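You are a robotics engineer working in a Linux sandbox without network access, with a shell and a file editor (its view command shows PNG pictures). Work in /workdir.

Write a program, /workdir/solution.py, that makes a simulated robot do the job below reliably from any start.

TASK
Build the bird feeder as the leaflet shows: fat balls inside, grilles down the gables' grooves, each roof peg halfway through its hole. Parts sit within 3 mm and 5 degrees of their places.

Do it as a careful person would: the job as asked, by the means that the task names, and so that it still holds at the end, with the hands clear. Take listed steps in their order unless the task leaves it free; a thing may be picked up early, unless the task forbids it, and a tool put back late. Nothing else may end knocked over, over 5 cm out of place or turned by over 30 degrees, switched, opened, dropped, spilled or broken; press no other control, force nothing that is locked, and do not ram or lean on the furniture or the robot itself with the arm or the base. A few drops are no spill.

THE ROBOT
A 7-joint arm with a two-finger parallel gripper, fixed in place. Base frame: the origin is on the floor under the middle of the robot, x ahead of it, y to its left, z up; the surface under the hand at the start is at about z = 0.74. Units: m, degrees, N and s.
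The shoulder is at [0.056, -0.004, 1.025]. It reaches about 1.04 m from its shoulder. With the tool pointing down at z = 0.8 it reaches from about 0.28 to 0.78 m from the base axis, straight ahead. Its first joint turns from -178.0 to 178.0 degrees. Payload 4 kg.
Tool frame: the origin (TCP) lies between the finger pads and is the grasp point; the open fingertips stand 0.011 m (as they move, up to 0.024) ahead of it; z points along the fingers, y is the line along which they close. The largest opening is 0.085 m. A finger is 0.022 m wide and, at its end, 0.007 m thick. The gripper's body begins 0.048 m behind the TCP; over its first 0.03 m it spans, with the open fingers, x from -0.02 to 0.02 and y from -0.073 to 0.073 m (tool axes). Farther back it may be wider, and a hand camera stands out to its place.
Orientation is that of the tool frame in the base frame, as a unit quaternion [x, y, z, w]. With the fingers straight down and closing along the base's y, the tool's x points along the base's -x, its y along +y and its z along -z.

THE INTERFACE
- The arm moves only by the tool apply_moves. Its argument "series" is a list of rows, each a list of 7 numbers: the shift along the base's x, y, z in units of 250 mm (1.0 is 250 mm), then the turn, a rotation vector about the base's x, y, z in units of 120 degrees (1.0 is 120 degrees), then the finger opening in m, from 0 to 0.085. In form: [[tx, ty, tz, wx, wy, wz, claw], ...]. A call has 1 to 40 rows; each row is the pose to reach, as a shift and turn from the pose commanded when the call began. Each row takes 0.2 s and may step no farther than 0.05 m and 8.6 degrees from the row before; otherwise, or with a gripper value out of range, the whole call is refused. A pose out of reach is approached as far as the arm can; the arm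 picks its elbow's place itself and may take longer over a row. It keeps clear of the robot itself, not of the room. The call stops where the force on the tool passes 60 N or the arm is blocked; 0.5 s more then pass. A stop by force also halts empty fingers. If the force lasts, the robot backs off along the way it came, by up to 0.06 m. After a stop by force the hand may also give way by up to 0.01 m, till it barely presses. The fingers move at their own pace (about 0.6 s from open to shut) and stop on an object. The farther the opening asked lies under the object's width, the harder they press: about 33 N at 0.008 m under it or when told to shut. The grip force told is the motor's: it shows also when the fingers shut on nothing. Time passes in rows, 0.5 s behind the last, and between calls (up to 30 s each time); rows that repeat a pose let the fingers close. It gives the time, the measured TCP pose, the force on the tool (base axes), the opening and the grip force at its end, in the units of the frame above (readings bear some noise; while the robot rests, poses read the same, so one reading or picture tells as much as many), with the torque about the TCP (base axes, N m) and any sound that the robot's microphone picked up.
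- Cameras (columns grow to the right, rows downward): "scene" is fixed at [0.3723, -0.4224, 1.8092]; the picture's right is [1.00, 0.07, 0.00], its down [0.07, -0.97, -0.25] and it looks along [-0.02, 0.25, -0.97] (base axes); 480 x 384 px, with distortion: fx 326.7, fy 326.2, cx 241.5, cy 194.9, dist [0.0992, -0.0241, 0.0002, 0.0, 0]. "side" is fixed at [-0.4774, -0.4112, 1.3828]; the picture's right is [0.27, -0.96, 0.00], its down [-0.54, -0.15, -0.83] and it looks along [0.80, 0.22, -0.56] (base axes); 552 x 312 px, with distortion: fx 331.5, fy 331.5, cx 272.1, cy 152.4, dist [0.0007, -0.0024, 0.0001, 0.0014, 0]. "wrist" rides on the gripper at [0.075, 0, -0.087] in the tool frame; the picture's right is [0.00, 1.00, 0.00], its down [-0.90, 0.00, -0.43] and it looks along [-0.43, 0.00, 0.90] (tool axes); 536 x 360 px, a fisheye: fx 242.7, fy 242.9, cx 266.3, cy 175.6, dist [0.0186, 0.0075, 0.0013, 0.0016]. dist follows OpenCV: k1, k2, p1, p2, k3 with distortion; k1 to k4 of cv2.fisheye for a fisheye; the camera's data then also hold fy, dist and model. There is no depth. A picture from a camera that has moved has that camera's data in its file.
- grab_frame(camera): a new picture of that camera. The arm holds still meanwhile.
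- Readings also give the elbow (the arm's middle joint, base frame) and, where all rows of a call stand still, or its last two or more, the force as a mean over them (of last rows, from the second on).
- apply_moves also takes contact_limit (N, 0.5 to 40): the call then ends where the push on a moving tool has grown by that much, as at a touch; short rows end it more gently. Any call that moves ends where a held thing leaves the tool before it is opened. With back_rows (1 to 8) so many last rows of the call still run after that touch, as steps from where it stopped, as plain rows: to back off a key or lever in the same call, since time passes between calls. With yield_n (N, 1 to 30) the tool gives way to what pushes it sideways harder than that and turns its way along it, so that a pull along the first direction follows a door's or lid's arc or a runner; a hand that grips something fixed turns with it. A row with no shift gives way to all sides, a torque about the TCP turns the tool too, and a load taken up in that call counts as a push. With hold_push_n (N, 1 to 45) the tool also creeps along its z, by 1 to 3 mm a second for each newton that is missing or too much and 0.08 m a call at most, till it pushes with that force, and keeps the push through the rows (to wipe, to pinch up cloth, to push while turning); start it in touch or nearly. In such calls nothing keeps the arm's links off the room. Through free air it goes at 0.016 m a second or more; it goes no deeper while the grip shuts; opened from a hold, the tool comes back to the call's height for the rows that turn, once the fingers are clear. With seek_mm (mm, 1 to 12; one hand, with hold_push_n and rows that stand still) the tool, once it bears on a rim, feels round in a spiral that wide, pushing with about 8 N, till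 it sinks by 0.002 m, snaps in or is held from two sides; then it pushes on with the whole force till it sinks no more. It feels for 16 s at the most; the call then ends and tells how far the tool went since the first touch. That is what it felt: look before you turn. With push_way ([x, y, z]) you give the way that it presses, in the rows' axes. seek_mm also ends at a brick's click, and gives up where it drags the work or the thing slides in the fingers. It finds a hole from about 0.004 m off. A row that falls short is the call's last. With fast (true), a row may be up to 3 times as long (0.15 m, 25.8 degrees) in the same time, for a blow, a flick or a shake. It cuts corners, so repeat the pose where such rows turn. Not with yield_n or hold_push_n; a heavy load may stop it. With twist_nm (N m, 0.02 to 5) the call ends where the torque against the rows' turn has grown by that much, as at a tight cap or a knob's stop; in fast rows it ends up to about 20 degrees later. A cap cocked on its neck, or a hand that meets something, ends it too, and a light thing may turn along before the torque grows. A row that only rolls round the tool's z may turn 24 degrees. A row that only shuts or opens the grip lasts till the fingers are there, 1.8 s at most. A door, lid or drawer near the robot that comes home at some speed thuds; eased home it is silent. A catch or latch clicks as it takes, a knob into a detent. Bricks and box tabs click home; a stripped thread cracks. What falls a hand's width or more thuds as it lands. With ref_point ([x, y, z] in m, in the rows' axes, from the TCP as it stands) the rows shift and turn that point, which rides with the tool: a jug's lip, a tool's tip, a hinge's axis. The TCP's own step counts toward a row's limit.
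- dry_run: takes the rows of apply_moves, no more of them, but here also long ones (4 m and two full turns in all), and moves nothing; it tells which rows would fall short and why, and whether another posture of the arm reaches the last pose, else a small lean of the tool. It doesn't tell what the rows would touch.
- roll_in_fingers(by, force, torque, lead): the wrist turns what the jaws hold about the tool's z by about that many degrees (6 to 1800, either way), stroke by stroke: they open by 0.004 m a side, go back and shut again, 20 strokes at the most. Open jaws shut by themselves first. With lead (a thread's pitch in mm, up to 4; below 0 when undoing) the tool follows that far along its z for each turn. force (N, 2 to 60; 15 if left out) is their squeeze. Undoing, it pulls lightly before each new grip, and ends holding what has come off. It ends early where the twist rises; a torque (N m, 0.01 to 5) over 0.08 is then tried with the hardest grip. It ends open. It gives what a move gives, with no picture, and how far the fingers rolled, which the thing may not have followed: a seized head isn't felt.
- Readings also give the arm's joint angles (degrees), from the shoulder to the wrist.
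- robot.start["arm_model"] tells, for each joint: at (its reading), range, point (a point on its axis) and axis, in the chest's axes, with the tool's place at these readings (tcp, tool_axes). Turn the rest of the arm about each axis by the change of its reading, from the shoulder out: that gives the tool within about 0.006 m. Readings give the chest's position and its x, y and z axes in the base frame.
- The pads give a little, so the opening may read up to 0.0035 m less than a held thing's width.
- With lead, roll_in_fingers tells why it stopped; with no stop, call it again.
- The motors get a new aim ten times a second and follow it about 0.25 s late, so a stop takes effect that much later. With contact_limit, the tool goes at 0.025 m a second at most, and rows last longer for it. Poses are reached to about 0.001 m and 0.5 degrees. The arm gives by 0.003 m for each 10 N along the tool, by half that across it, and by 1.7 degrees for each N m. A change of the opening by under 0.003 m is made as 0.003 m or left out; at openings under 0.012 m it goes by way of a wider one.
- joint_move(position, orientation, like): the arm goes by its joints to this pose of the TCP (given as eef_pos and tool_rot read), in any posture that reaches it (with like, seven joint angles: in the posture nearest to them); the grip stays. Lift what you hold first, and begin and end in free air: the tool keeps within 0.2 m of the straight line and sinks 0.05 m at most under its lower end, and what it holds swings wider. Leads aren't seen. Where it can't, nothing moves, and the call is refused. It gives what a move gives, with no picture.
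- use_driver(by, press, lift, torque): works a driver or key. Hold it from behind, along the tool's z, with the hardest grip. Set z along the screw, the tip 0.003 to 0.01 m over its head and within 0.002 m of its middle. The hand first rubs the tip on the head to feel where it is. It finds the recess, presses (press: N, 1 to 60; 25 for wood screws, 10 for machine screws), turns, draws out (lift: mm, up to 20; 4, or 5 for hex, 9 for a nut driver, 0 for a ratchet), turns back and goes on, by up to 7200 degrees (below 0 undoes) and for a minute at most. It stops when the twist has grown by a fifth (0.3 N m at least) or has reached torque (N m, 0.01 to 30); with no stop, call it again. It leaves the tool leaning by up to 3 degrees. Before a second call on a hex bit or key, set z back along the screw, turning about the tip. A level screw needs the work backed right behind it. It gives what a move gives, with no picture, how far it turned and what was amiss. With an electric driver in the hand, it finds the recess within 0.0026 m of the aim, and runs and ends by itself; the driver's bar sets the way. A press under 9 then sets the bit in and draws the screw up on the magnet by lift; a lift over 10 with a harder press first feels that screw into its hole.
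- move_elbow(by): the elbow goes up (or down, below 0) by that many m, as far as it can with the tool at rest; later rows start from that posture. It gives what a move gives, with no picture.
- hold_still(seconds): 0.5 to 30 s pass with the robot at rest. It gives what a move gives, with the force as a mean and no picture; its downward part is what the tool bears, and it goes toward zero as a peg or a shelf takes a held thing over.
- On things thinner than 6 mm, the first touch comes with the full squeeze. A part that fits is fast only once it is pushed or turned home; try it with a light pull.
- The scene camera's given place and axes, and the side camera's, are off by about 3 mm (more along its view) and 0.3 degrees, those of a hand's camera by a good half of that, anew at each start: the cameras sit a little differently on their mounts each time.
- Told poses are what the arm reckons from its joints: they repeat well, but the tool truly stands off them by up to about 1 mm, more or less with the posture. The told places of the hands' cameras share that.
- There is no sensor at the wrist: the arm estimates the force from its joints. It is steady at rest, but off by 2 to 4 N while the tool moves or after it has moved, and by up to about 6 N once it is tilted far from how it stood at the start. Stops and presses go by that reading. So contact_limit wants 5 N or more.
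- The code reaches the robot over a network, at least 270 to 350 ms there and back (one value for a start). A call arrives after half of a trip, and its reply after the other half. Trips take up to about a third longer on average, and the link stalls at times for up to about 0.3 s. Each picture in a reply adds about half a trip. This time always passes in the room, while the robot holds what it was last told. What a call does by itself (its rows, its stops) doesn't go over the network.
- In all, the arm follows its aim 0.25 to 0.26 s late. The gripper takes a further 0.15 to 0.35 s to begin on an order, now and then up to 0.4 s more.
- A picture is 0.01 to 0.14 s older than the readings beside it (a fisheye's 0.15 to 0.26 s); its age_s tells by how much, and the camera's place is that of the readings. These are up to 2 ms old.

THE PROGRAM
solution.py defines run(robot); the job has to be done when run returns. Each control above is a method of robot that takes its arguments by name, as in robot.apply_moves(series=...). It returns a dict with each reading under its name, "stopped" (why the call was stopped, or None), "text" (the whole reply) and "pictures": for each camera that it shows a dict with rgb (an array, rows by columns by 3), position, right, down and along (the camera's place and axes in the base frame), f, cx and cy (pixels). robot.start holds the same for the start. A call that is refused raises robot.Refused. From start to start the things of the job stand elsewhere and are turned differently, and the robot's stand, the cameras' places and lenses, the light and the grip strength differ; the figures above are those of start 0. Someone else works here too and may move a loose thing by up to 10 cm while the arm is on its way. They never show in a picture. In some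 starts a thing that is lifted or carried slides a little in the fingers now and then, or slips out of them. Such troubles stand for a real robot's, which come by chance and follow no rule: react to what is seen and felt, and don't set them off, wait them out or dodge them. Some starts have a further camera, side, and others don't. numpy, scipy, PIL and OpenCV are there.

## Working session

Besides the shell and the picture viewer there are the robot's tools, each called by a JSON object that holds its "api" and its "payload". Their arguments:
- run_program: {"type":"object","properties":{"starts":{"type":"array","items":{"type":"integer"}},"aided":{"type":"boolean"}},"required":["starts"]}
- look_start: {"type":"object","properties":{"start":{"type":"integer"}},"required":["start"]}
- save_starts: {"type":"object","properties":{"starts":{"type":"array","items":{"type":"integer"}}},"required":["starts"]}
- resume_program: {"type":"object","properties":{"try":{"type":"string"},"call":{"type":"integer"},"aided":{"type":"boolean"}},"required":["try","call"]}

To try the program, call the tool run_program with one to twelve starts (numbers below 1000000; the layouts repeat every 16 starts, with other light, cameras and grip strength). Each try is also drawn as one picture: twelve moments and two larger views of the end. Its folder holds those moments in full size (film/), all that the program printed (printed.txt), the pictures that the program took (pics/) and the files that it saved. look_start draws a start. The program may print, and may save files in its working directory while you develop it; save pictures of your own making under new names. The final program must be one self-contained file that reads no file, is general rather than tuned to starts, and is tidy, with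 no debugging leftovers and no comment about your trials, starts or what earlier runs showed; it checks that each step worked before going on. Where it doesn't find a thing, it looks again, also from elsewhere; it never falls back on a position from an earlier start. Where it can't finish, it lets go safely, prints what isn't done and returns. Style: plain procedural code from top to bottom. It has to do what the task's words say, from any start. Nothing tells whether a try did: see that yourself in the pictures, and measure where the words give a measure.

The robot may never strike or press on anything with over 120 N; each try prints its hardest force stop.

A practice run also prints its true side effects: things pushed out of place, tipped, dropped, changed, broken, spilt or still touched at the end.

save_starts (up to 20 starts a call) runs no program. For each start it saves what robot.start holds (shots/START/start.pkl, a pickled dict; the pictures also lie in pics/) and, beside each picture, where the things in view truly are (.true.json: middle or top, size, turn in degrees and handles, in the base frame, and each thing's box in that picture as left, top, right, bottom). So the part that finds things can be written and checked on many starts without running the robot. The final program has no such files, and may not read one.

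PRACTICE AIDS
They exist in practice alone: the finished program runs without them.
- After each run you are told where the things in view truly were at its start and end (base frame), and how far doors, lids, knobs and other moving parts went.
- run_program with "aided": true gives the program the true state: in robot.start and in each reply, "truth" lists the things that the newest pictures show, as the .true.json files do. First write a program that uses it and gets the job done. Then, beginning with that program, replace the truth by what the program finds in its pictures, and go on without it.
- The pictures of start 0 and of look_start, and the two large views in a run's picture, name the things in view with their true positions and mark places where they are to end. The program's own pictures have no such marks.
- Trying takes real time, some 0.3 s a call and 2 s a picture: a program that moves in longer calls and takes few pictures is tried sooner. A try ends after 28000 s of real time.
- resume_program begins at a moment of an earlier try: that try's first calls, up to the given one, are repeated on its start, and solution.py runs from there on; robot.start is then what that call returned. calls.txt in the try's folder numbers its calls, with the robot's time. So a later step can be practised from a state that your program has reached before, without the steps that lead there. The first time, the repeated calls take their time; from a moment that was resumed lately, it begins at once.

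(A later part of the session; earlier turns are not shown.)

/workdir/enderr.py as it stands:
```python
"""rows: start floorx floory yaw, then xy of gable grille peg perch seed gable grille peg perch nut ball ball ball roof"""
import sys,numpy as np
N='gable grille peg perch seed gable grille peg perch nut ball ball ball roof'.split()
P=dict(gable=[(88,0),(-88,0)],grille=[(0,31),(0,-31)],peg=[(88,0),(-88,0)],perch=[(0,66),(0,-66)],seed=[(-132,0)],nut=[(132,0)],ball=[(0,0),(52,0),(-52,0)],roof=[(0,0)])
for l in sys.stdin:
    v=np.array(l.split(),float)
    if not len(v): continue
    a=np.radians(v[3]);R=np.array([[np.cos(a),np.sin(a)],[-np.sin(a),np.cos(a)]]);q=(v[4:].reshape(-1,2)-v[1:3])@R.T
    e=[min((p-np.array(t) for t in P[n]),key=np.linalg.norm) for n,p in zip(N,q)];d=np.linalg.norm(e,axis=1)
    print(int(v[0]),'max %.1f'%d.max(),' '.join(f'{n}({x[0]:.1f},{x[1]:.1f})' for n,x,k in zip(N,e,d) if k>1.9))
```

View /workdir/v/o.png

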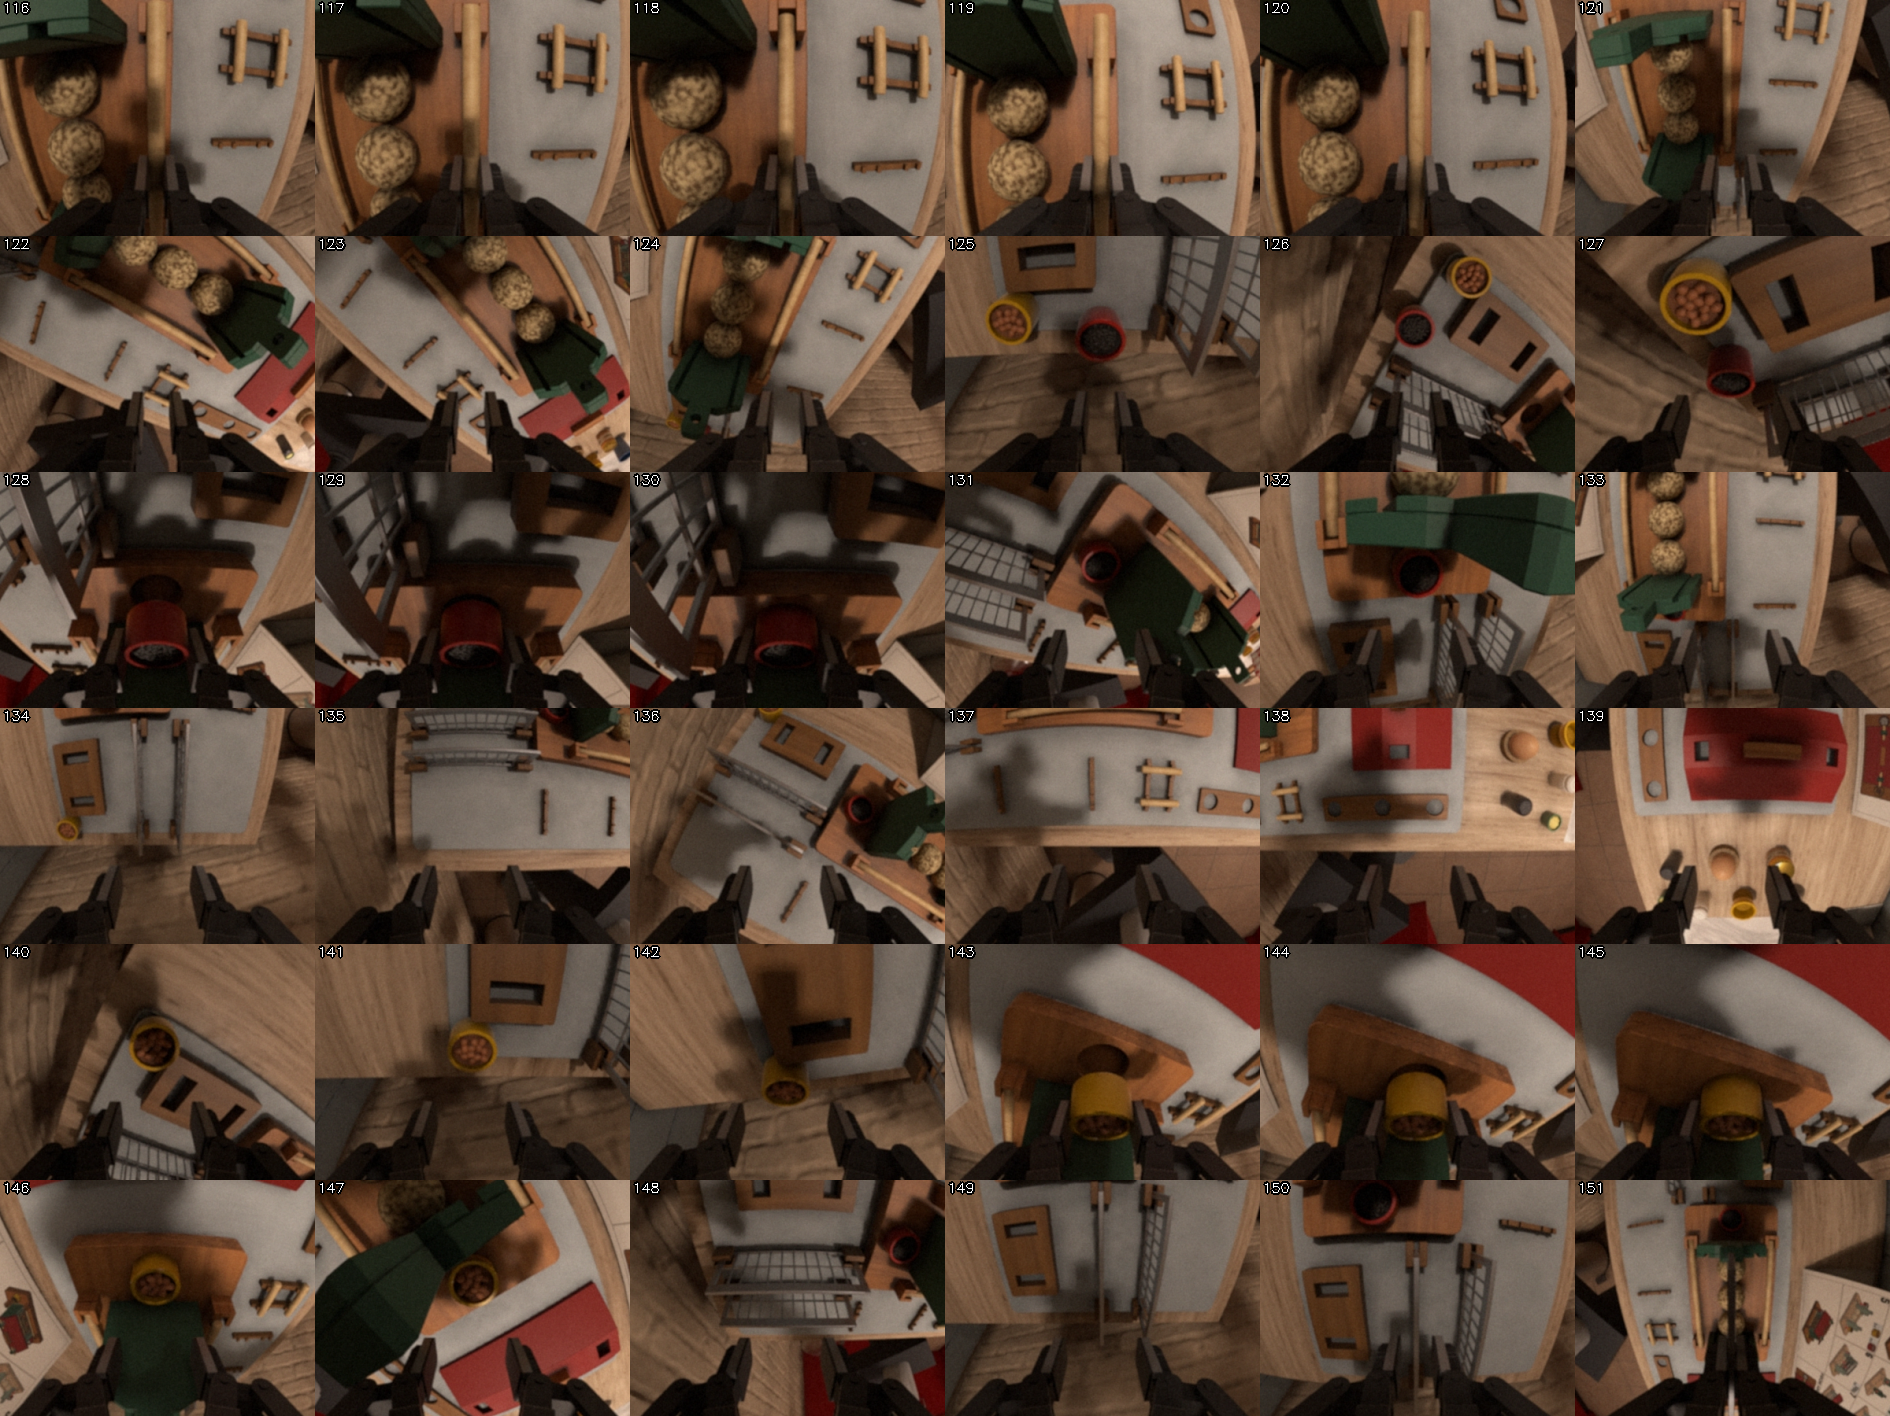

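```bash
cd /workdir && cat src/e_find.py; cat build.py; ls *.py | tr '\n' ' '
```

```text
# ---------------------------------------------------------------- finding things

OVERVIEW = [((-60, -90, -10), 200, 180, 0), ((-280, -60, -10), 200, 180, 10), ((-270, -130, -10), 200, 270, -15),
            ((-250, -20, -10), 200, 300, -25), ((0, -170, -10), 170, 270, 0), ((300, -150, -10), 190, 270, 0),
            ((330, -60, -10), 190, 360, 0)]
FLOOR_VIEWS = [((60, 0, 0), 100, 360, 0), ((-40, 0, 0), 100, 360, 15), ((0, 0, 0), 90, 270, -25),
               ((-70, 0, 0), 90, 180, -5), ((50, 0, 0), 110, 180, 30)]
UNEXPLORED = [box(-400, -190, -260, 115, BOARD, 140), box(-400, 560, -260, 115, BOARD, 45)]
NARROW = (2.5, 1.7, 1.2, 0.9, 0.9)


def part_of(kind):
    return Record(kind=kind, pose=None, seat=None, home=None, slot=None, last_seen=None, tried=[], doubted=[],
                  looks=0, refusals=0, pushes=0, standoff=39.0)


def blockers(part):
    """The planes of all that may hide a part."""
    planes = [planes_of(points) for points in S.racks]
    for other in S.parts:
        pose = S.tool @ S.grip if other is S.held else other.pose
        if other is not part and pose is not None:
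            planes += moved_planes(pose, other.kind.hull_planes)
    return planes


def plainest(kind, T):
    """The same pose of a round part, without any turn about its own round axis."""
    if not kind.round_about:
        return T
    x, z = T[:3, 0] if kind.round_about == "x" else X, T[:3, 2] if kind.round_about == "z" else Z
    y = np.cross(z, x) / norm(np.cross(z, x))
    plain = T.copy()
    plain[:3, :3] = np.c_[x, y, np.cross(x, y)] if kind.round_about == "x" else np.c_[np.cross(y, z), y, z]
    return plain


def settled(kind, T):
    """The nearest pose in which a part rests level on one of its supports."""
    steepest = abs(T[2, :3]).argmax()
    T = nudge(T, np.r_[0, 0, 0, np.degrees(np.cross(T[:3, steepest] * np.sign(T[2, steepest]), Z))])
    return shift(z=min(np.subtract(kind.levels, apply(T, kind.shape.points)[:, 2].min()), key=abs)) @ T


def grounded(kind, T):
    """A measured pose, raised so that the part doesn't sink into the table, the board or the floor that it lies on."""
    x, y, z = apply(T, kind.shape.points).T
    ground = np.select([(abs(x) < 158) & (abs(y) < 78), (abs(x) < 368) & (abs(y + 55) < 168)], [0, BOARD], TABLE)
    sunk = ground - z
    return shift(z=max(sunk[sunk < 4].max(initial=0), min(ground.min(), BOARD) - z.min())) @ T


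def middle_of(part):
    return apply(part.pose, part.kind.shape.points.mean(axis=0))


def slack_of(kind, T):
    """How far a first guess of a pose may be off."""
    return kind.slack if abs(T[2, 2]) > 0.998 or "z" in kind.round_about else (6, 6, 6, 7, 7, 7)


def guesses_for(kind, views, others, near):
    """First guesses of where a part lies, each with how its score compares to the best one's.

    A grille shows little from above, so it is also looked for beside the other one."""
    alike = [points for other in others if other.kind.colour == kind.colour
             for points in placed(other.pose, other.kind.hulls)]
    lists = [likely_places(kind, views, [] if kind is GABLE else alike, S.searches > 0)]
    if near is not None and kind is not BALL:
        lists.append(fallen_places(kind, views, alike, near))
    lists += [[(1.0, settled(kind, other.pose) @ shift(y=y)) for y in (-56, 56)]
              for other in others if kind is GRILLE and other.kind is GRILLE and other.seat is None]
    return [(score / places[0][0], T) for places in lists for score, T in places]


def overlap(kind, T, others, solids=()):
    """The share of a part's core at T that lies in other parts or in solids. Pockets in the floor are left free."""
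    taken, points = [planes_of(points) for points in solids], apply(T, kind.shape.points)
    for other in others:
        grow = -6 if other is S.floor else 4 * (other.kind.colour == kind.colour)
        taken += [planes - (0, 0, 0, grow) for planes in moved_planes(other.pose, other.kind.hull_planes)]
    return max([(depth_in(planes, (points + points.mean(axis=0)) / 2) > 0).mean() for planes in taken], default=0)


def identify(kind, views, near=None, enough=0.36):
    """Gives a pose to as many missing parts of a kind as the views show. Round near, one may lie in any attitude."""
    for part in [part for part in S.parts if part.kind is kind and part.pose is None]:
        others = [other for other in S.parts if other.pose is not None and other is not S.held]
        barred, found = S.racks + [LEAFLET_STAND, box(kind.reach, 900, -300, 400, -100, 200)], []
        supports = obstacle_set(sum((placed(other.pose, other.kind.hulls) for other in others), ROOM[:2] + S.racks))
        for score, guess in guesses_for(kind, views, others, near):
            close = sorted([view for view in views if project(view, guess[:3, 3])[1]],
                           key=lambda view: norm(camera_of(view)[:3, 3] - guess[:3, 3]))[:4]
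            pose, support = best_fit(kind, guess, close, blockers(part), slack_of(kind, guess), None, 6, kind.twins)
            lowest = apply(pose, kind.shape.points)[:, 2].min()
            possible = overlap(kind, pose, others, barred) < 0.2 and lowest > TABLE - 8
            possible = possible and clearance(pose, kind.hulls, supports) < 15
            note('   candidate', kind.name, p6(pose), round(score, 2), round(support, 2), possible)
            score /= 1 if near is None else 1 + (norm((pose[:3, 3] - near)[:2]) / 220) ** 2
            score *= 0.3 ** sum(norm((pose - doubted)[:3, 3]) < 15 for doubted in part.doubted)
            if possible and support > enough:
                found.append((support * np.sqrt(score), plainest(kind, pose)))
        if not found:
            return
        part.pose = max(found, key=lambda entry: entry[0])[1]
        note('found', kind.name, p6(part.pose), off(kind, part.pose))


def set_bench(T):
    """Moves the bench frame to the level pose nearest to T."""
    level = shift(*T[:2, 3]) @ turn(z=bearing(T[:3, 0]))
    S.bench, S.aim, S.tool = S.bench @ level, inv(level) @ S.aim, inv(level) @ S.tool


def find_floor():
    """Takes the hand over the feeder's floor and puts the bench frame there."""
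    views = [make_view(picture, S.width) for picture in S.robot.start["pictures"].values()]
    for attempt in range(4):
        set_bench(floor_guesses(views)[0] if attempt == 0 else inv(S.bench) @ shift(z=776) @ floor_guesses(views)[0])
        over = shift(0, -120, 250) @ facing(270)
        lifted = shift(z=max(0, 250 - S.aim[2, 3])) @ S.aim
        if posture(over) and not move(lifted, shift(*over[:3, 3] - lifted[:3, 3]) @ lifted):
            swing_to(over)
            view = look()
            S.white = board_white(view, np.eye(4))
            if S.white is not None:
                pose, support = fit(FLOOR, np.eye(4), [view], (15, 15, 4, 0.1, 0.1, 4),
                                    widths=(12, 9, 7, 5, 3.5, 2.5, 1.7, 1.2, 0.9))
                note('floor', p6(pose), support)
                if support > 0.5:
                    set_bench(pose)
                    return view
        S.bench, S.aim = shift(z=776), inv(shift(z=776)) @ S.bench @ S.aim
        move(shift(y=(120, -240, 120, 0)[attempt], z=40) @ S.aim)
        views = [look(), look("scene")]
    raise Trouble("the feeder's floor wasn't found")


def survey():
    """Looks over the whole bench, learns how the wrist camera sits and finds the parts."""
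    views = [find_floor()] + [look_at(*entry) for entry in OVERVIEW + FLOOR_VIEWS]
    S.floor.pose = S.floor_measured = calibrate(FLOOR, np.eye(4), views)
    note('calibrated', p6(S.floor.pose), p6(S.mount_error))
    for kind in (ROOF, GABLE, GRILLE, PERCH, BALL, PEG, SEED_CUP, NUT_CUP):
        identify(kind, views[:1 + len(OVERVIEW)])
        if missing(kind):
            search(kind)
        for part in S.parts:
            if part.kind is kind and part.pose is not None:
                part.slot = settled(kind, part.pose)
                S.racks += placed(part.slot, kind.rack)
    S.unexplored = []


def missing(kind):
    return sum(part.kind is kind and part.pose is None for part in S.parts)


def search(kind, near=None):
    """Looks for missing parts of a kind: first round a place, if one is given, then over the whole bench."""
    before = missing(kind)
    rounds = [[((near[0], near[1], -10), 190, heading, 0) for heading in (180, 270, 360)]] if near is not None else []
    rounds += [OVERVIEW, [((x, y, -10), 190, heading, lean) for x, y, heading, lean in (
        (330, 20, 180, 0), (400, -150, 300, 0), (100, -180, 200, 0), (0, 60, 270, 0), (-150, -190, 340, 0),
        (-330, -180, 200, 0), (-340, 40, 270, -10), (-340, 40, 180, 0))]]
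    for places, enough in zip(rounds, (0.52, 0.45, 0.36)[-len(rounds):]):
        S.searches += 1
        identify(kind, [look_at(*entry) for entry in places], near, enough)
        if missing(kind) < before:
            return


def locate(part, expected=None):
    """Measures a part from two sides. It counts as level, or as expected, unless it clearly isn't."""
    kind, others = part.kind, blockers(part)
    sides = np.add(kind.sides, ((0, 0), (20, 0), (-20, 8))[part.looks % 3])
    sides, part.looks = sorted(sides, key=lambda side: abs(side[0] - angles_of(S.aim)[0])), part.looks + 1
    distance = 60 + 0.4 * np.ptp(kind.shape.points, axis=0).max()
    views = [look_at(middle_of(part), distance, *side, blockers=others) for side in sides]
    slack, twins = (slack_of(kind, part.pose), kind.twins) if expected is None else (np.minimum(kind.slack, 2.5), ())
    pose = best_fit(kind, part.pose, views, others, slack, twins=twins)[0]
    pose, support = fit(kind, pose, views, np.add(slack, 0.02), pose, others, NARROW)
    expected = settled(kind, plainest(kind, pose)) if expected is None else expected
    plain, nearly = fit(kind, expected, views, (1.5, 1.5, 1, 0.05, 0.05, 1), None, others, NARROW)
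    note('   loose', p6(pose), round(support, 2), 'plain', round(nearly, 2))
    if nearly > 0.88 * support:
        pose, support = plain, nearly
    latest = fit(kind, pose, views[-1:], (1, 1, 1, 0.3, 0.3, 0.3), None, others, NARROW)[1]
    note('located', kind.name, p6(pose), round(support, 2), round(latest, 2), off(kind, pose))
    alike = [other for other in S.parts if other.kind is kind and other is not part and other.seat is not None]
    if support < 0.38 or 0 < latest < 0.25 or overlap(kind, pose, alike) > 0.2:
        lose(part, f"the {kind.name} isn't where it was")
    pose = pose if part.seat is not None else grounded(kind, pose)
    part.pose = grooves_forward(pose, views, others) if kind is GABLE else plainest(kind, pose)
    return views


def lose(part, why):
    """Gives up a part's pose, so that it is looked for anew."""
    part.doubted.append(part.pose)
    part.pose, part.seat, part.last_seen = None, None, part.pose[:3, 3]
    raise Trouble(why)
import sys,glob
s=''.join(open(f).read() for f in sorted(glob.glob('/workdir/src/*.py')))
for t in sys.argv[1:]: s+=open(f'/workdir/tail_{t}.py').read()
open('/workdir/solution.py','w').write(s); compile(s,'s','exec'); print(len(s.splitlines()),'lines')
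build.py cam.py dev.py drops.py dsum.py e1.py e10.py e11.py e12.py e2.py e3.py e4.py e5.py e6.py e7.py e8.py e9.py enderr.py fall_new.py final.py final_err.py fitdev.py lint.py m1.py m2.py m3.py m4.py m5.py mkresume.py moves.py moves2.py nogrip.py slides.py solution.py solution_029.py solution_036.py solution_040.py solution_043.py sub.py summ.py t1.py t10.py t2.py t3.py t4.py t5.py t6.py t7.py t8.py t9.py t_2203.py t_4014.py t_4014b.py t_ang.py t_bench.py t_bias.py t_chamfer.py t_col.py t_cups.py t_fall.py t_fall2.py t_fall3.py t_fit.py t_fit2.py t_fs.py t_fs2.py t_fs3.py t_fset.py t_fset2.py t_g.py t_g3.py t_g4.py t_g5.py t_grille.py t_grille2.py t_grips.py t_gs.py t_gset.py t_leaf.py t_lean.py t_lean2.py t_mesh.py t_peg.py t_peg2.py t_rack.py t_regrasp.py t_roof.py t_route.py t_search.py t_sup.py t_survey.py t_survey2.py t_time.py t_v1.py t_v2.py t_v3.py t_why.py t_why2.py t_why3.py t_why4.py t_x.py t_zoom.py tail_data.py tail_drop2.py tail_drop3.py tail_drop4.py tail_dropdata.py tail_droptest.py tail_exp1.py tail_exp2.py tail_flip.py tail_log.py tail_over.py tail_resume.py tail_slide.py thumbs.py tr.py vs.py where.py x1.py x2.py x3.py x4.py x5.py xlib.py 
```

```bash
cd /workdir && python - <<'E'
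import cv2,numpy as np,glob
F=sorted(glob.glob('runs/043_start5007/pics/*_wrist.png'))
ims=[]
for k in (116,117,118,119,120,121,122,123,124):
    im=cv2.imread(F[k]);im=np.clip(im.astype(float)*1.5,0,255).astype(np.uint8)
    im=cv2.resize(im[:290,60:476],None,fx=1.5,fy=1.5,interpolation=cv2.INTER_CUBIC)
    cv2.putText(im,F[k][-13:-10],(2,18),0,0.7,(255,255,255),2);ims.append(im)
cv2.imwrite('v/o.png',np.vstack([np.hstack(ims[k:k+3]) for k in (0,3,6)]))
E
sed -n 405,452p runs/043_start5007/calls.txt | tr '\n' ';'
python enderr.py <<'E'
5004 431 -325 -135 369 -387 454 -346 493 -262 478 -372 525 -232 493 -262 410 -302 369 -387 384 -278 338 -418 431 -325 468 -289 394 -362 431 -325
5005 467 -290 -135 405 -352 490 -311 528 -229 513 -337 560 -197 529 -228 446 -267 404 -352 419 -243 373 -383 467 -290 503 -253 430 -327 466 -289
5006 502 -255 -135 439 -317 525 -275 564 -192 549 -300 596 -161 564 -192 481 -231 439 -317 455 -209 409 -347 502 -255 539 -218 465 -291 502 -255
5007 438 -244 -137 374 -304 460 -265 502 -183 483 -292 535 -153 502 -183 418 -221 373 -305 396 -198 342 -335 438 -244 476 -209 400 -280 437 -244
5008 396 -290 -135 334 -352 419 -311 459 -227 442 -337 489 -198 459 -228 375 -267 333 -352 349 -244 303 -383 396 -290 433 -253 359 -327 396 -290
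5009 396 -290 -135 334 -352 419 -311 459 -227 443 -337 489 -197 459 -228 376 -268 333 -353 350 -243 303 -384 396 -290 433 -253 359 -327 397 -290
5010 535 125 -90 535 37 567 127 536 214 601 126 535 257 536 214 505 127 535 37 469 125 535 -6 535 125 535 177 535 73 536 125
5011 502 -184 -135 439 -246 525 -205 564 -121 548 -230 595 -90 564 -121 481 -161 439 -246 455 -137 409 -276 502 -184 539 -147 465 -221 501 -184
5012 538 -290 -135 475 -353 560 -311 599 -228 583 -337 630 -198 600 -227 517 -267 475 -353 490 -244 444 -383 537 -290 574 -253 501 -327 537 -290
5013 435 75 -90 434 -12 466 77 434 164 501 76 435 207 434 164 404 76 435 -13 369 75 434 -57 435 75 435 127 435 23 434 76
5014 431 -255 -135 369 -316 454 -276 494 -192 478 -302 524 -162 494 -192 410 -232 369 -317 384 -208 338 -348 431 -255 468 -218 394 -291 431 -254
5015 396 -361 -135 334 -422 419 -381 459 -297 442 -407 490 -267 458 -298 375 -338 334 -421 350 -313 303 -454 359 -397 396 -361 433 -324 396 -360
E
```

```text
405 805.8 s grab_frame;406 807.9 s apply_moves;407 809.0 s apply_moves;408 810.5 s apply_moves;409 811.6 s apply_moves;410 813.1 s apply_moves;411 814.2 s apply_moves;412 815.7 s apply_moves;413 816.8 s apply_moves;414 818.3 s apply_moves;415 818.6 s grab_frame;416 820.9 s apply_moves;417 822.0 s apply_moves;418 823.2 s apply_moves;419 824.3 s apply_moves;420 828.4 s apply_moves;421 829.9 s apply_moves;422 831.1 s apply_moves;423 833.3 s apply_moves;424 836.0 s apply_moves;425 836.3 s grab_frame;426 841.0 s apply_moves;427 841.3 s grab_frame;428 844.1 s apply_moves;429 844.5 s grab_frame;430 849.1 s apply_moves;431 849.5 s grab_frame;432 853.9 s apply_moves;433 854.2 s grab_frame;434 858.9 s apply_moves;435 859.2 s grab_frame;436 863.8 s apply_moves;437 864.1 s grab_frame;438 867.2 s apply_moves;439 869.3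 s apply_moves;440 870.6 s apply_moves;441 872.6 s apply_moves;442 877.6 s apply_moves;443 878.0 s grab_frame;444 880.0 s apply_moves;445 880.4 s grab_frame;446 881.8 s apply_moves;447 882.8 s apply_moves;448 883.9 s apply_moves;449 884.9 s apply_moves;450 885.9 s apply_moves;451 887.6 s apply_moves;452 887.9 s grab_frame;5004 max 1.4 
5005 max 1.7 
5006 max 2.3 grille(-2.1,-0.6) grille(-2.1,-0.8)
5007 max 3.8 perch(-0.7,3.7)
5008 max 1.4 
5009 max 1.9 grille(-1.4,1.3)
5010 max 2.2 grille(-2.0,1.0) grille(-2.0,1.0)
5011 max 1.4 
5012 max 1.9 
5013 max 2.0 grille(-2.0,0.0)
5014 max 1.4 
5015 max 2.2 grille(-2.1,-0.6) peg(-1.8,-0.7) peg(-1.7,-1.4)
```

View /workdir/v/o.png

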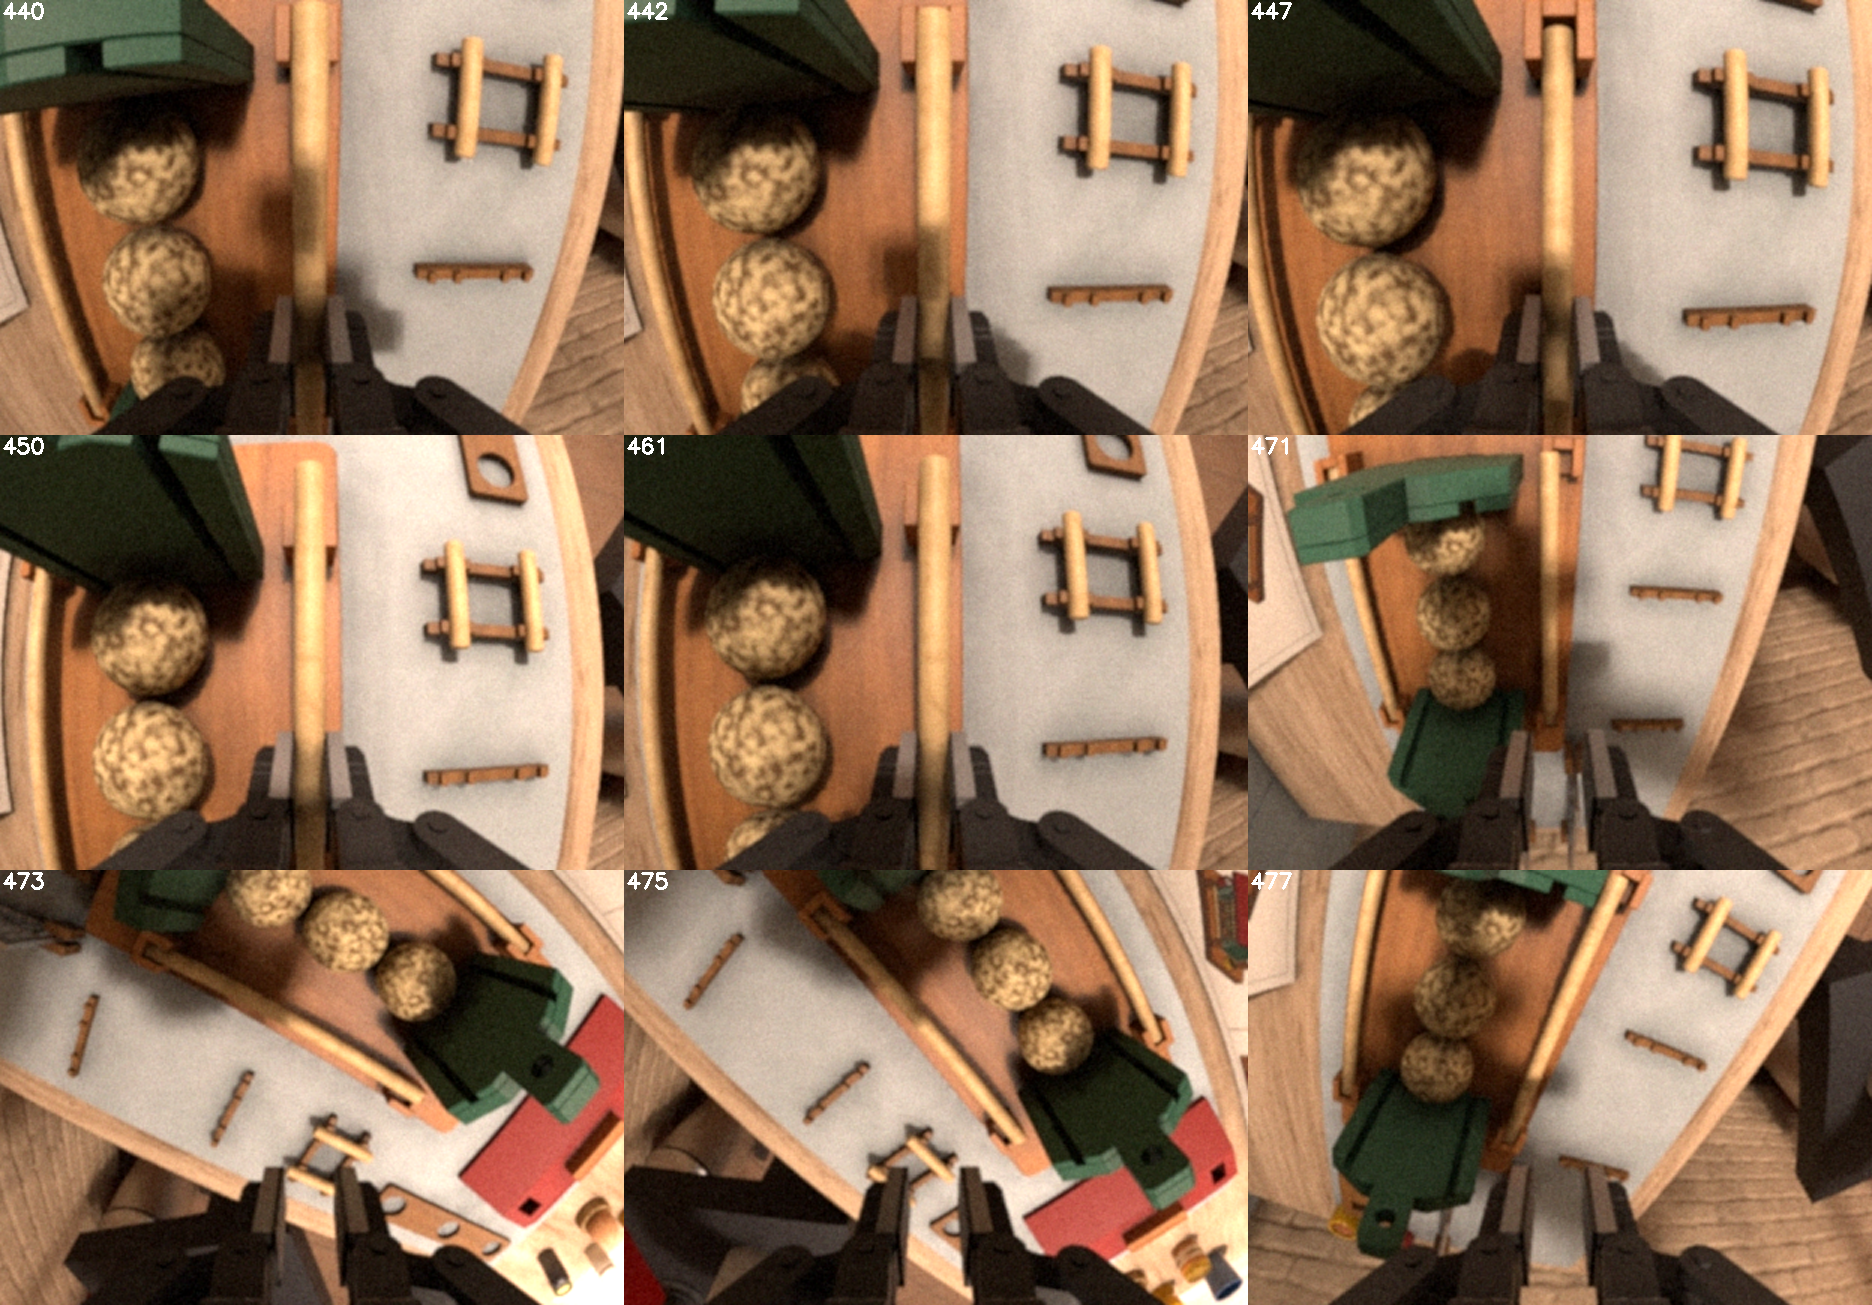

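```bash
cd /workdir && cat src/c_sight.py | sed -n 1,260p; cat t_4014.py | head -40; cat dev.py
```

```text
# ---------------------------------------------------------------- pictures

MOUNT = shift(75, 0, -87.35) @ turn(y=-25.5) @ turn(z=90)


def make_view(picture, opening):
    base = shift(*1000 * np.array(picture["position"]))
    base[:3, :3] = Rotation.from_matrix(np.c_[picture["right"], picture["down"], picture["along"]]).as_matrix()
    rgb = cv2.GaussianBlur(picture["rgb"].astype(np.float32), (0, 0), 0.7)
    return Record(base=base, lens=picture, rgb=rgb, opening=opening, on_wrist=picture["model"] == "fisheye", maps={})


def camera_of(view):
    return inv(S.bench) @ view.base @ (S.mount_error if view.on_wrist else np.eye(4))


def tool_of(view):
    return inv(S.bench) @ view.base @ inv(MOUNT)


def project(view, points):
    """Pixels of points, and which of them lie in the picture."""
    x, y, z = np.moveaxis(apply(inv(camera_of(view)), points), -1, 0)
    lens, k = view.lens, view.lens["dist"]
    radius = np.hypot(x, y) + 1e-9
    angle = np.minimum(np.arctan2(radius, z), 1.4)
    if view.on_wrist:
        scale = angle * np.polyval([k[3], k[2], k[1], k[0], 1], angle ** 2) / radius
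    else:
        scale = np.tan(angle) * np.polyval([k[4], k[1], k[0], 1], np.tan(angle) ** 2) / radius
    pixels = np.stack([lens["f"] * x * scale + lens["cx"], lens["fy"] * y * scale + lens["cy"]], axis=-1)
    height, width = view.rgb.shape[:2]
    inside = ((pixels > 3) & (pixels < (width - 4, height - 4))).all(axis=-1)
    return pixels, inside & (angle < (1.03 if view.on_wrist else 0.8))


def sample(image, pixels):
    pixels = pixels.astype(np.float32)
    return cv2.remap(image, pixels[..., 0], pixels[..., 1], cv2.INTER_LINEAR)


def moved_planes(T, planes):
    return [p @ inv(T) for p in planes]


def hand_planes(view):
    if not view.on_wrist:
        return []
    if "hand" not in view.maps:
        view.maps["hand"] = [planes_of(points) for points in finger_solids(view.opening) + PALM[:1]]
    return moved_planes(tool_of(view), view.maps["hand"])


def hidden(points, eye, blockers, grow):
    """Which points a convex blocker, grown by so many mm, hides from the eye."""
    if not blockers or not len(points):
        return np.zeros(len(points), bool)
    planes, starts = np.vstack(blockers), np.cumsum([0] + [len(p) for p in blockers[:-1]])
    rate = (points - eye) @ planes[:, :3].T + 1e-9
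    crossing = (grow - planes[:, :3] @ eye - planes[:, 3]) / rate
    enter = np.maximum.reduceat(np.where(rate < 0, crossing, 0), starts, axis=1)
    leave = np.minimum.reduceat(np.where(rate > 0, crossing, 1), starts, axis=1)
    return (np.maximum(enter, 0) < np.minimum(leave, 1)).any(axis=1)


def ramp(value, low, high):
    return np.clip((value - low) / (high - low), 0, 1)


def colour_map(view, colour):
    """How well each pixel fits a colour, from 0 to 1, with the board's grey as white."""
    if colour not in view.maps:
        red, green, blue = np.log(cv2.GaussianBlur(view.rgb, (0, 0), 0.6) / S.white + 0.03).transpose(2, 0, 1)
        warm, sallow = red - green, 2 * green - red - blue
        view.maps[colour] = {
            "green": lambda: ramp(warm - 0.1 * ramp(green, -1.0, -1.6), -0.08, -0.22),
            "red": lambda: ramp(sallow, -0.25, -0.55),
            "yellow": lambda: ramp(sallow, 0.22, 0.55) * ramp(warm, -0.08, 0.0),
            "nutty": lambda: ramp(warm, 0.25, 0.38) * ramp(abs(sallow), 0.4, 0.22),
            "dark": lambda: ramp(green, -0.5, -0.9) * ramp(abs(sallow), 0.6, 0.35),
            "orange": lambda: ramp(warm, 0.2, 0.32) * ramp(abs(sallow), 0.35, 0.22),
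            "pale": lambda: (ramp(sallow, 0.03, 0.09) * ramp(sallow, 0.45, 0.3) * ramp(warm, 0.02, 0.08)
                             * ramp(warm, 0.38, 0.28) * ramp(green, -1.6, -1.1)),
            "grey": lambda: ramp(np.hypot(warm, green - blue), 0.35, 0.15),
            "mesh": lambda: cv2.GaussianBlur(ramp(abs(green - cv2.GaussianBlur(green, (0, 0), 2.5)), 0.01, 0.06)
                                             * cv2.erode(colour_map(view, "grey"), np.ones((5, 5))), (0, 0), 1.5),
        }[colour]().astype(np.float32)
    return view.maps[colour]


def visible_edges(kind, T, view, others):
    """Edge samples that a view shows of a part at T, in the part's frame, and which are on its outline."""
    eye = camera_of(view)[:3, 3]
    own_eye, edges = apply(inv(T), eye), kind.shape.edges
    sight = (own_eye - edges[:, :3]) / norm(own_eye - edges[:, :3], axis=1)[:, None]
    one, two = (sight * edges[:, 6:9]).sum(axis=1), (sight * edges[:, 9:12]).sum(axis=1)
    bend = (edges[:, 6:9] * edges[:, 9:12]).sum(axis=1)
    outline = one * two < 0
    crease = (np.minimum(one, two) > 0.08) & ((bend < 0.87) | (bend > 0.99999))
    keep = (outline | crease) & (abs((sight * edges[:, 3:6]).sum(axis=1)) < 0.995)
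    edges, outline = edges[keep], outline[keep]
    points = apply(T, edges[:, :3])
    keep = project(view, points)[1] & ~hidden(edges[:, :3], own_eye, kind.shape.planes, -0.3)
    keep &= ~hidden(points, eye, hand_planes(view), 0.8) & ~hidden(points, eye, others, -0.5)
    return edges[keep], outline[keep]


def match_edges(kind, T, view, edges, outline, width):
    """For each sample: its place, its pixels per mm across the edge, the offset seen and the trust in it."""
    points, R = apply(T, edges[:, :3]), T[:3, :3]
    pixels = project(view, points)[0]
    slopes = np.stack([project(view, points + 0.1 * axis)[0] - pixels for axis in np.eye(3)], axis=2) / 0.1
    along = np.einsum("nij,nj->ni", slopes, edges[:, 3:6] @ R.T)
    along /= norm(along, axis=1)[:, None] + 1e-9
    across = np.c_[along[:, 1], -along[:, 0]]
    gain = np.einsum("nij,ni->nj", slopes, across)
    outward = np.where((gain * ((edges[:, 6:9] + edges[:, 9:12]) @ R.T)).sum(axis=1) < 0, -1, 1)[:, None]
    across, gain = across * outward, gain * outward
    steps = np.arange(-2 * width - 3, 2 * width + 3.1, 0.5)
    strip = pixels[:, None] + steps[None, :, None] * across[:, None]
    profile = sum(sample(view.rgb, strip + k * along[:, None]) for k in (-1.5, 0, 1.5)) / 3
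    tint = sample(colour_map(view, kind.colour), strip)
    deeper = sample(colour_map(view, kind.colour), strip[:, :-8] - 2 * across[:, None])
    contrast = norm(profile[:, 2:] - profile[:, :-2], axis=2)[:, 2:-2] / S.white.mean()
    before, here, after = contrast[:, :-2], contrast[:, 1:-1], contrast[:, 2:]
    peak = (here > before) & (here >= after)
    offset = steps[4:-4] + peak * 0.25 * (before - after) / np.minimum(before - 2 * here + after, -1e-9)
    inner, outer = np.maximum(tint[:, :-8], deeper), tint[:, 8:]
    fitting = np.where(outline[:, None] & (kind.colour != "grey"), inner * (1 - 0.6 * outer), np.maximum(inner, outer))
    trust = peak * here ** 2 / (here ** 2 + 0.04 ** 2) * (0.1 + 0.9 * fitting) * np.exp(-(offset / width) ** 2 / 4)
    best = (trust * np.sqrt(here) * np.exp(-(offset / width) ** 2 / 4)).argmax(axis=1)
    index = np.arange(len(best))
    return points, gain, offset[index, best], trust[index, best]


def fit(kind, T, views, spread, frame=None, others=(), widths=(5, 3.5, 2.5, 1.7, 1.2, 0.9, 0.9)):
    """Moves a part's pose until its edges lie on those in the views.

    spread is how far it may be off along and about the axes of frame. Gives the pose and the share of edges seen."""
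    frame = shift(*T[:3, 3]) if frame is None else frame
    total, support, shown = np.zeros(6), 0.0, []
    for step, width in enumerate(widths):
        if step % 3 == 0:
            shown = [(view, *visible_edges(kind, T, view, list(others))) for view in views]
        matches = [match_edges(kind, T, *entry, width) for entry in shown if len(entry[1])]
        if sum(len(m[0]) for m in matches) < 6:
            return T, 0.0
        points, gain, offset, trust = (np.concatenate(column) for column in zip(*matches))
        gain = gain @ frame[:3, :3]
        rows = np.c_[gain, np.radians(np.cross(apply(inv(frame), points), gain))]
        weight = trust * min(1.0, 100 / len(trust)) / max(1.0, width / 2) ** 2
        stiffness = 1 / np.square(spread)
        change = np.linalg.solve((rows.T * weight) @ rows + np.diag(stiffness),
                                 (rows.T * weight) @ offset - stiffness * total)
        total += change
        T = frame @ shift(*change[:3]) @ turn(*change[3:]) @ inv(frame) @ T
        support = trust.sum() / (len(trust) + 5)
    return T, support


def calibrate(kind, T, views):
    """Fits the floor's pose and the wrist camera's true seat together; each view may be a little off by itself."""
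    total, stiffness = np.zeros(12), 1 / np.square([9, 9, 9, 0.1, 0.1, 3, 1.5, 1.5, 2, 0.2, 0.2, 0.2])
    scatter = np.diag(1 / np.square([0.3, 0.3, 0.3, 0.06, 0.06, 0.06]))
    for width in (4, 3, 2, 1.5, 1, 1, 0.8, 0.8):
        normal, pull = np.diag(stiffness), -stiffness * total
        for view in views:
            edges, outline = visible_edges(kind, T, view, [])
            if len(edges) < 30:
                continue
            points, gain, offset, trust = match_edges(kind, T, view, edges, outline, width)
            camera = camera_of(view)
            turned = gain @ camera[:3, :3]
            rows = np.c_[gain, np.radians(np.cross(points - T[:3, 3], gain)),
                         -turned, -np.radians(np.cross(apply(inv(camera), points), turned))]
            square, side = (rows.T * trust) @ rows, (rows.T * trust) @ offset
            slack = square[:, 6:] @ inv(square[6:, 6:] + scatter)
            normal, pull = normal + square - slack @ square[6:], pull + side - slack @ side[6:]
        change = np.linalg.solve(normal, pull)
        total += change
        T = nudge(T, change[:6])
        S.mount_error = S.mount_error @ shift(*change[6:9]) @ turn(*change[9:])
    return T


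def without(view, image, solids):
    """A copy of an image with the solids' pixels set to 0."""
    image = image.copy()
    for points in solids:
        pixels, inside = project(view, (points[:, None] + points[::1 + len(points) // 16]).reshape(-1, 3) / 2)
        if inside.any():
            cv2.fillConvexPoly(image, cv2.convexHull(pixels.round().astype(np.int32)), 0)
    return image


def clear_of_hand(view):
    """1 where a picture shows the room, 0 where it shows the gripper."""
    if "clear" not in view.maps:
        hand = placed(tool_of(view), finger_solids(view.opening) + PALM[:1]) if view.on_wrist else []
        view.maps["clear"] = without(view, np.ones(view.rgb.shape[:2], np.float32), hand)
    return view.maps["clear"]


def from_above(views, images, xs, ys, z):
    """The mean of the views' images over a level grid, and how many views see each cell."""
    gx, gy = np.meshgrid(xs, ys)
    total, count = 0.0, 0.0
    for view, image in zip(views, images):
        pixels, inside = project(view, np.dstack([gx, gy, np.full(gx.shape, z)]))
        weight = inside * sample(clear_of_hand(view), pixels)
        total, count = total + weight * sample(image, pixels), count + weight
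    return (total / (count + 1e-6)).astype(np.float32), count


def floor_guesses(views):
    """Likely poses of the wooden floor on its grey board, seen in the base frame, the best first."""
    xs, ys = np.arange(-300, 1100, 5.0), np.arange(-900, 900, 5.0)
    u, v = np.meshgrid(np.arange(-300, 301, 5), np.arange(-300, 301, 5))
    tones = [np.log((view.rgb[..., 1] + 8) / (view.rgb[..., 2] + 8)) for view in views]
    tone, count = from_above(views, [np.clip(t - np.median(t), -0.4, 0.4) for t in tones], xs, ys, -8)
    guesses = []
    for yaw in range(0, 180, 3):
        x, y = apply(turn(z=-yaw), np.c_[u.ravel(), v.ravel(), np.zeros(u.size)]).T[:2].reshape(2, *u.shape)
        wood = (abs(x) < 156) & (abs(y) < 76)
        rim = (abs(x) < 200) & (abs(y) < 120) & ((abs(x) > 168) | (abs(y) > 88))
        score = cv2.filter2D(tone, -1, (wood / wood.sum() - rim / rim.sum()).astype(np.float32)) * (count > 0.5)
        row, column = np.unravel_index(score.argmax(), score.shape)
        away = bearing((xs[column], ys[row])) - 90
        guesses.append((score.max(), shift(xs[column], ys[row]) @ turn(z=away + wrap(2 * (yaw - away)) / 2)))
    return [T for _, T in sorted(guesses, key=lambda guess: -guess[0])]


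def board_white(view, floor):
    """The board's colour, read along the floor's near side."""
    points = [(x, y, BOARD) for x in range(-190, 150, 6) for y in range(-125, -94, 6)]
    pixels, inside = project(view, apply(floor, points))
    inside &= sample(clear_of_hand(view), pixels[None])[0] > 0.5
    return np.median(sample(view.rgb, pixels[None])[0][inside], axis=0) if inside.sum() > 40 else None


def probes(kind, R):
    """Points just inside and just beside the outline that a part turned by R shows from above, with their weights."""
    corners = apply(R, kind.shape.points)
    low, high = corners.min(axis=0), corners.max(axis=0)
    points = np.random.default_rng(0).uniform(low - (12, 12, 0), high + (12, 12, 0), (30000, 3))
    depth = np.max([depth_in(planes, points) for planes in moved_planes(R, kind.shape.planes)], axis=0)
    outline = ConvexHull(corners[:, :2]).equations
    beyond = (points[:, :2] @ outline[:, :2].T + outline[:, 2]).max(axis=1)
    inside = points[(depth > 1) & (beyond > -12)][:60]
    waist = low[2] + min(0.5 * (high[2] - low[2]), 70)
    beside = points[(beyond > 4) & (depth > -12) & (points[:, 2] > waist - 20)][:60]
    weights = np.r_[np.full(len(inside), 1 / len(inside)), np.full(len(beside), -0.8 / len(beside))]
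    return np.vstack([inside, beside]), weights


def likely_places(kind, views, known, fallen):
    """Resting poses at which the views show the part's colour inside it and not around it, the best first."""
    cell, pad = 4, 44
    xs, ys = np.arange(-440.0, kind.reach, cell), np.arange(-290.0, 270 if fallen else 150, cell)
exec(open('dev.py').read())
import base64
d='runs/040_start4014'
F=sorted(glob.glob(d+'/pics/*_wrist.json'))
def pic(k,width=85):
    p=json.load(open(F[k]));p['rgb']=cv2.imread(F[k][:-4]+'png')[...,::-1].copy();return make_view(p,width)
S.bench=shift(502,-255,776)@turn(z=-135);S.mount_error=np.eye(4)
S.floor,S.held,S.racks,S.unexplored,S.searches=part_of(FLOOR),None,[],[],0
S.parts=[S.floor]+[part_of(k) for k,_ in LEAFLET]
print([os.path.basename(f) for f in F[:3]], [os.path.basename(f) for f in F[-4:]])
V=[pic(k) for k in range(1,14)]
S.white=board_white(V[0],np.eye(4))
S.floor.pose=S.floor_measured=calibrate(FLOOR,np.eye(4),V)
print(p6(S.floor.pose),p6(S.mount_error))
def note(*a):
    if 'candidate' not in a[0]: print(*a)
for kind in (ROOF, GABLE, GRILLE, PERCH, BALL, PEG, SEED_CUP, NUT_CUP):
    identify(kind,V[:8])
    for p in S.parts:
        if p.kind is kind and p.pose is not None:
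            p.slot=settled(kind,p.pose);S.racks+=placed(p.slot,kind.rack)
for p,(k,seat) in list(zip(S.parts[1:],LEAFLET))[:10]: p.seat=seat;p.pose=S.floor.pose@seat
g=S.parts[11];g.pose=None
identify(GRILLE,[pic(107,70),pic(108,70)],np.array([-250,-70,0.]))
for k in range(103,len(F)):
    T=tool_of(pic(k));print(k,p6(T)[:3],angles_of(T))
views=[pic(107,70),pic(108,70)]
g.pose=fit(GRILLE,g.pose,views,(3,3,3,3,3,3),None,blockers(g),NARROW)[0];print(p6(g.pose))
S.width=S.opening=70;S.aim=S.tool=tool_of(views[1])
pickle.dump(state(),open('s4014.pkl','wb'))
sheet([overlay(v,[(GRILLE,g.pose)],1) for v in views],2)
import sys,pickle,glob,time,json,os
for f in sorted(glob.glob('/workdir/src/*.py'))+['/workdir/tail_log.py']: exec(compile(open(f).read(),f,'exec'))
def note(*a): print(*a)
def overlay(view,items,scale=2,crop=None,hand=False,gain=None,at=None):
    g=gain or 150/S.white.mean()
    im=cv2.resize(np.clip(view.lens['rgb'][...,::-1]*float(g),0,255).astype(np.uint8),None,fx=scale,fy=scale,interpolation=cv2.INTER_CUBIC)
    P=lambda u:tuple(np.round((u*scale+(scale-1)/2)*8).astype(int))
    allp=[]
    for it in items:
        kind,T=it[:2];others=it[2] if len(it)>2 else []
        e,o=visible_edges(kind,T,view,others)
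        if not len(e): continue
        pts,gain_,off,tr=match_edges(kind,T,view,e,o,1.0);uv=project(view,pts)[0];allp.append(uv)
        for u,w in zip(uv,tr): cv2.circle(im,P(u),9,(0,255,255) if w>.4 else (255,0,255),-1,cv2.LINE_AA,3)
    if hand:
        for s in finger_solids(view.opening)+PALM[:1]:
            e=shape([s]).edges;uv,ok=project(view,apply(tool_of(view),e[:,:3]))
            for u in uv[ok]: cv2.circle(im,P(u),8,(255,255,0),-1,cv2.LINE_AA,3)
    if crop:
        c=(np.vstack(allp).min(0)+np.vstack(allp).max(0))/2*scale if allp else np.array(im.shape[1::-1])/2
        if at is not None: c=project(view,np.array([at],float))[0][0]*scale
        im=cv2.getRectSubPix(im,crop,tuple(map(float,c.round())))
    return im
def sheet(ims,cols,name='/workdir/v/o.png'):
    ims=list(ims)
    while len(ims)%cols: ims.append(ims[0]*0)
    cv2.imwrite(name,np.vstack([np.hstack(ims[k:k+cols]) for k in range(0,len(ims),cols)]))
def label(im,t): cv2.putText(im,t,(4,16),0,0.5,(0,0,0),3);cv2.putText(im,t,(4,16),0,0.5,(255,255,255),1);return im
def load(run,name='log.pkl'):
    d=sorted(glob.glob(f'/workdir/runs/{run}'))[-1];out=[]
    with open(d+'/'+name,'rb') as f:
        while True:
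            try: e=pickle.load(f)
            except EOFError: break
            if 'pic' in e:
                p=dict(e['pic']);p['rgb']=cv2.imdecode(p['rgb'],1);e['view']=make_view(p,e.get('width',e['opening']))
            out.append(e)
    return out
def use(e):
    S.bench,S.mount_error,S.white=e['bench'],e['mount_error'],e['white'];LOG.last=e.get('truth')
    if 'aim' in e:
        S.parts=[part_of(KINDS[n]) for n,_,_ in e['parts']]
        for p,(_,P,s) in zip(S.parts,e['parts']): p.pose,p.seat=P,s
        S.unexplored=[];S.hold=e.get('hold')
        for p,h in zip(S.parts,e.get('slots') or []): p.slot=h
        S.floor=S.parts[0];S.held=None if e['held'] is None else S.parts[e['held']]
        S.racks,S.grip,S.aim,S.tool,S.opening,S.width=e['racks'],e['grip'],e['aim'],e['tool'],e['opening'],e['width']
def show(e,scale=1,only=None,**k):
    use(e)
    items=[(p.kind,S.tool@S.grip if p is S.held else p.pose,blockers(p)) for p in S.parts if p.pose is not None and (only is None or p.kind in only)]
    return overlay(e['view'],items,scale,**k)
def local_truth(T):
    out=[]
    for t in T or []:
        P=inv(S.bench)@shift(*np.array(t['centre'])*1000)@turn(z=t['yaw']);out.append((t['name'],P,t.get('tilt',0)))
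    return out
```

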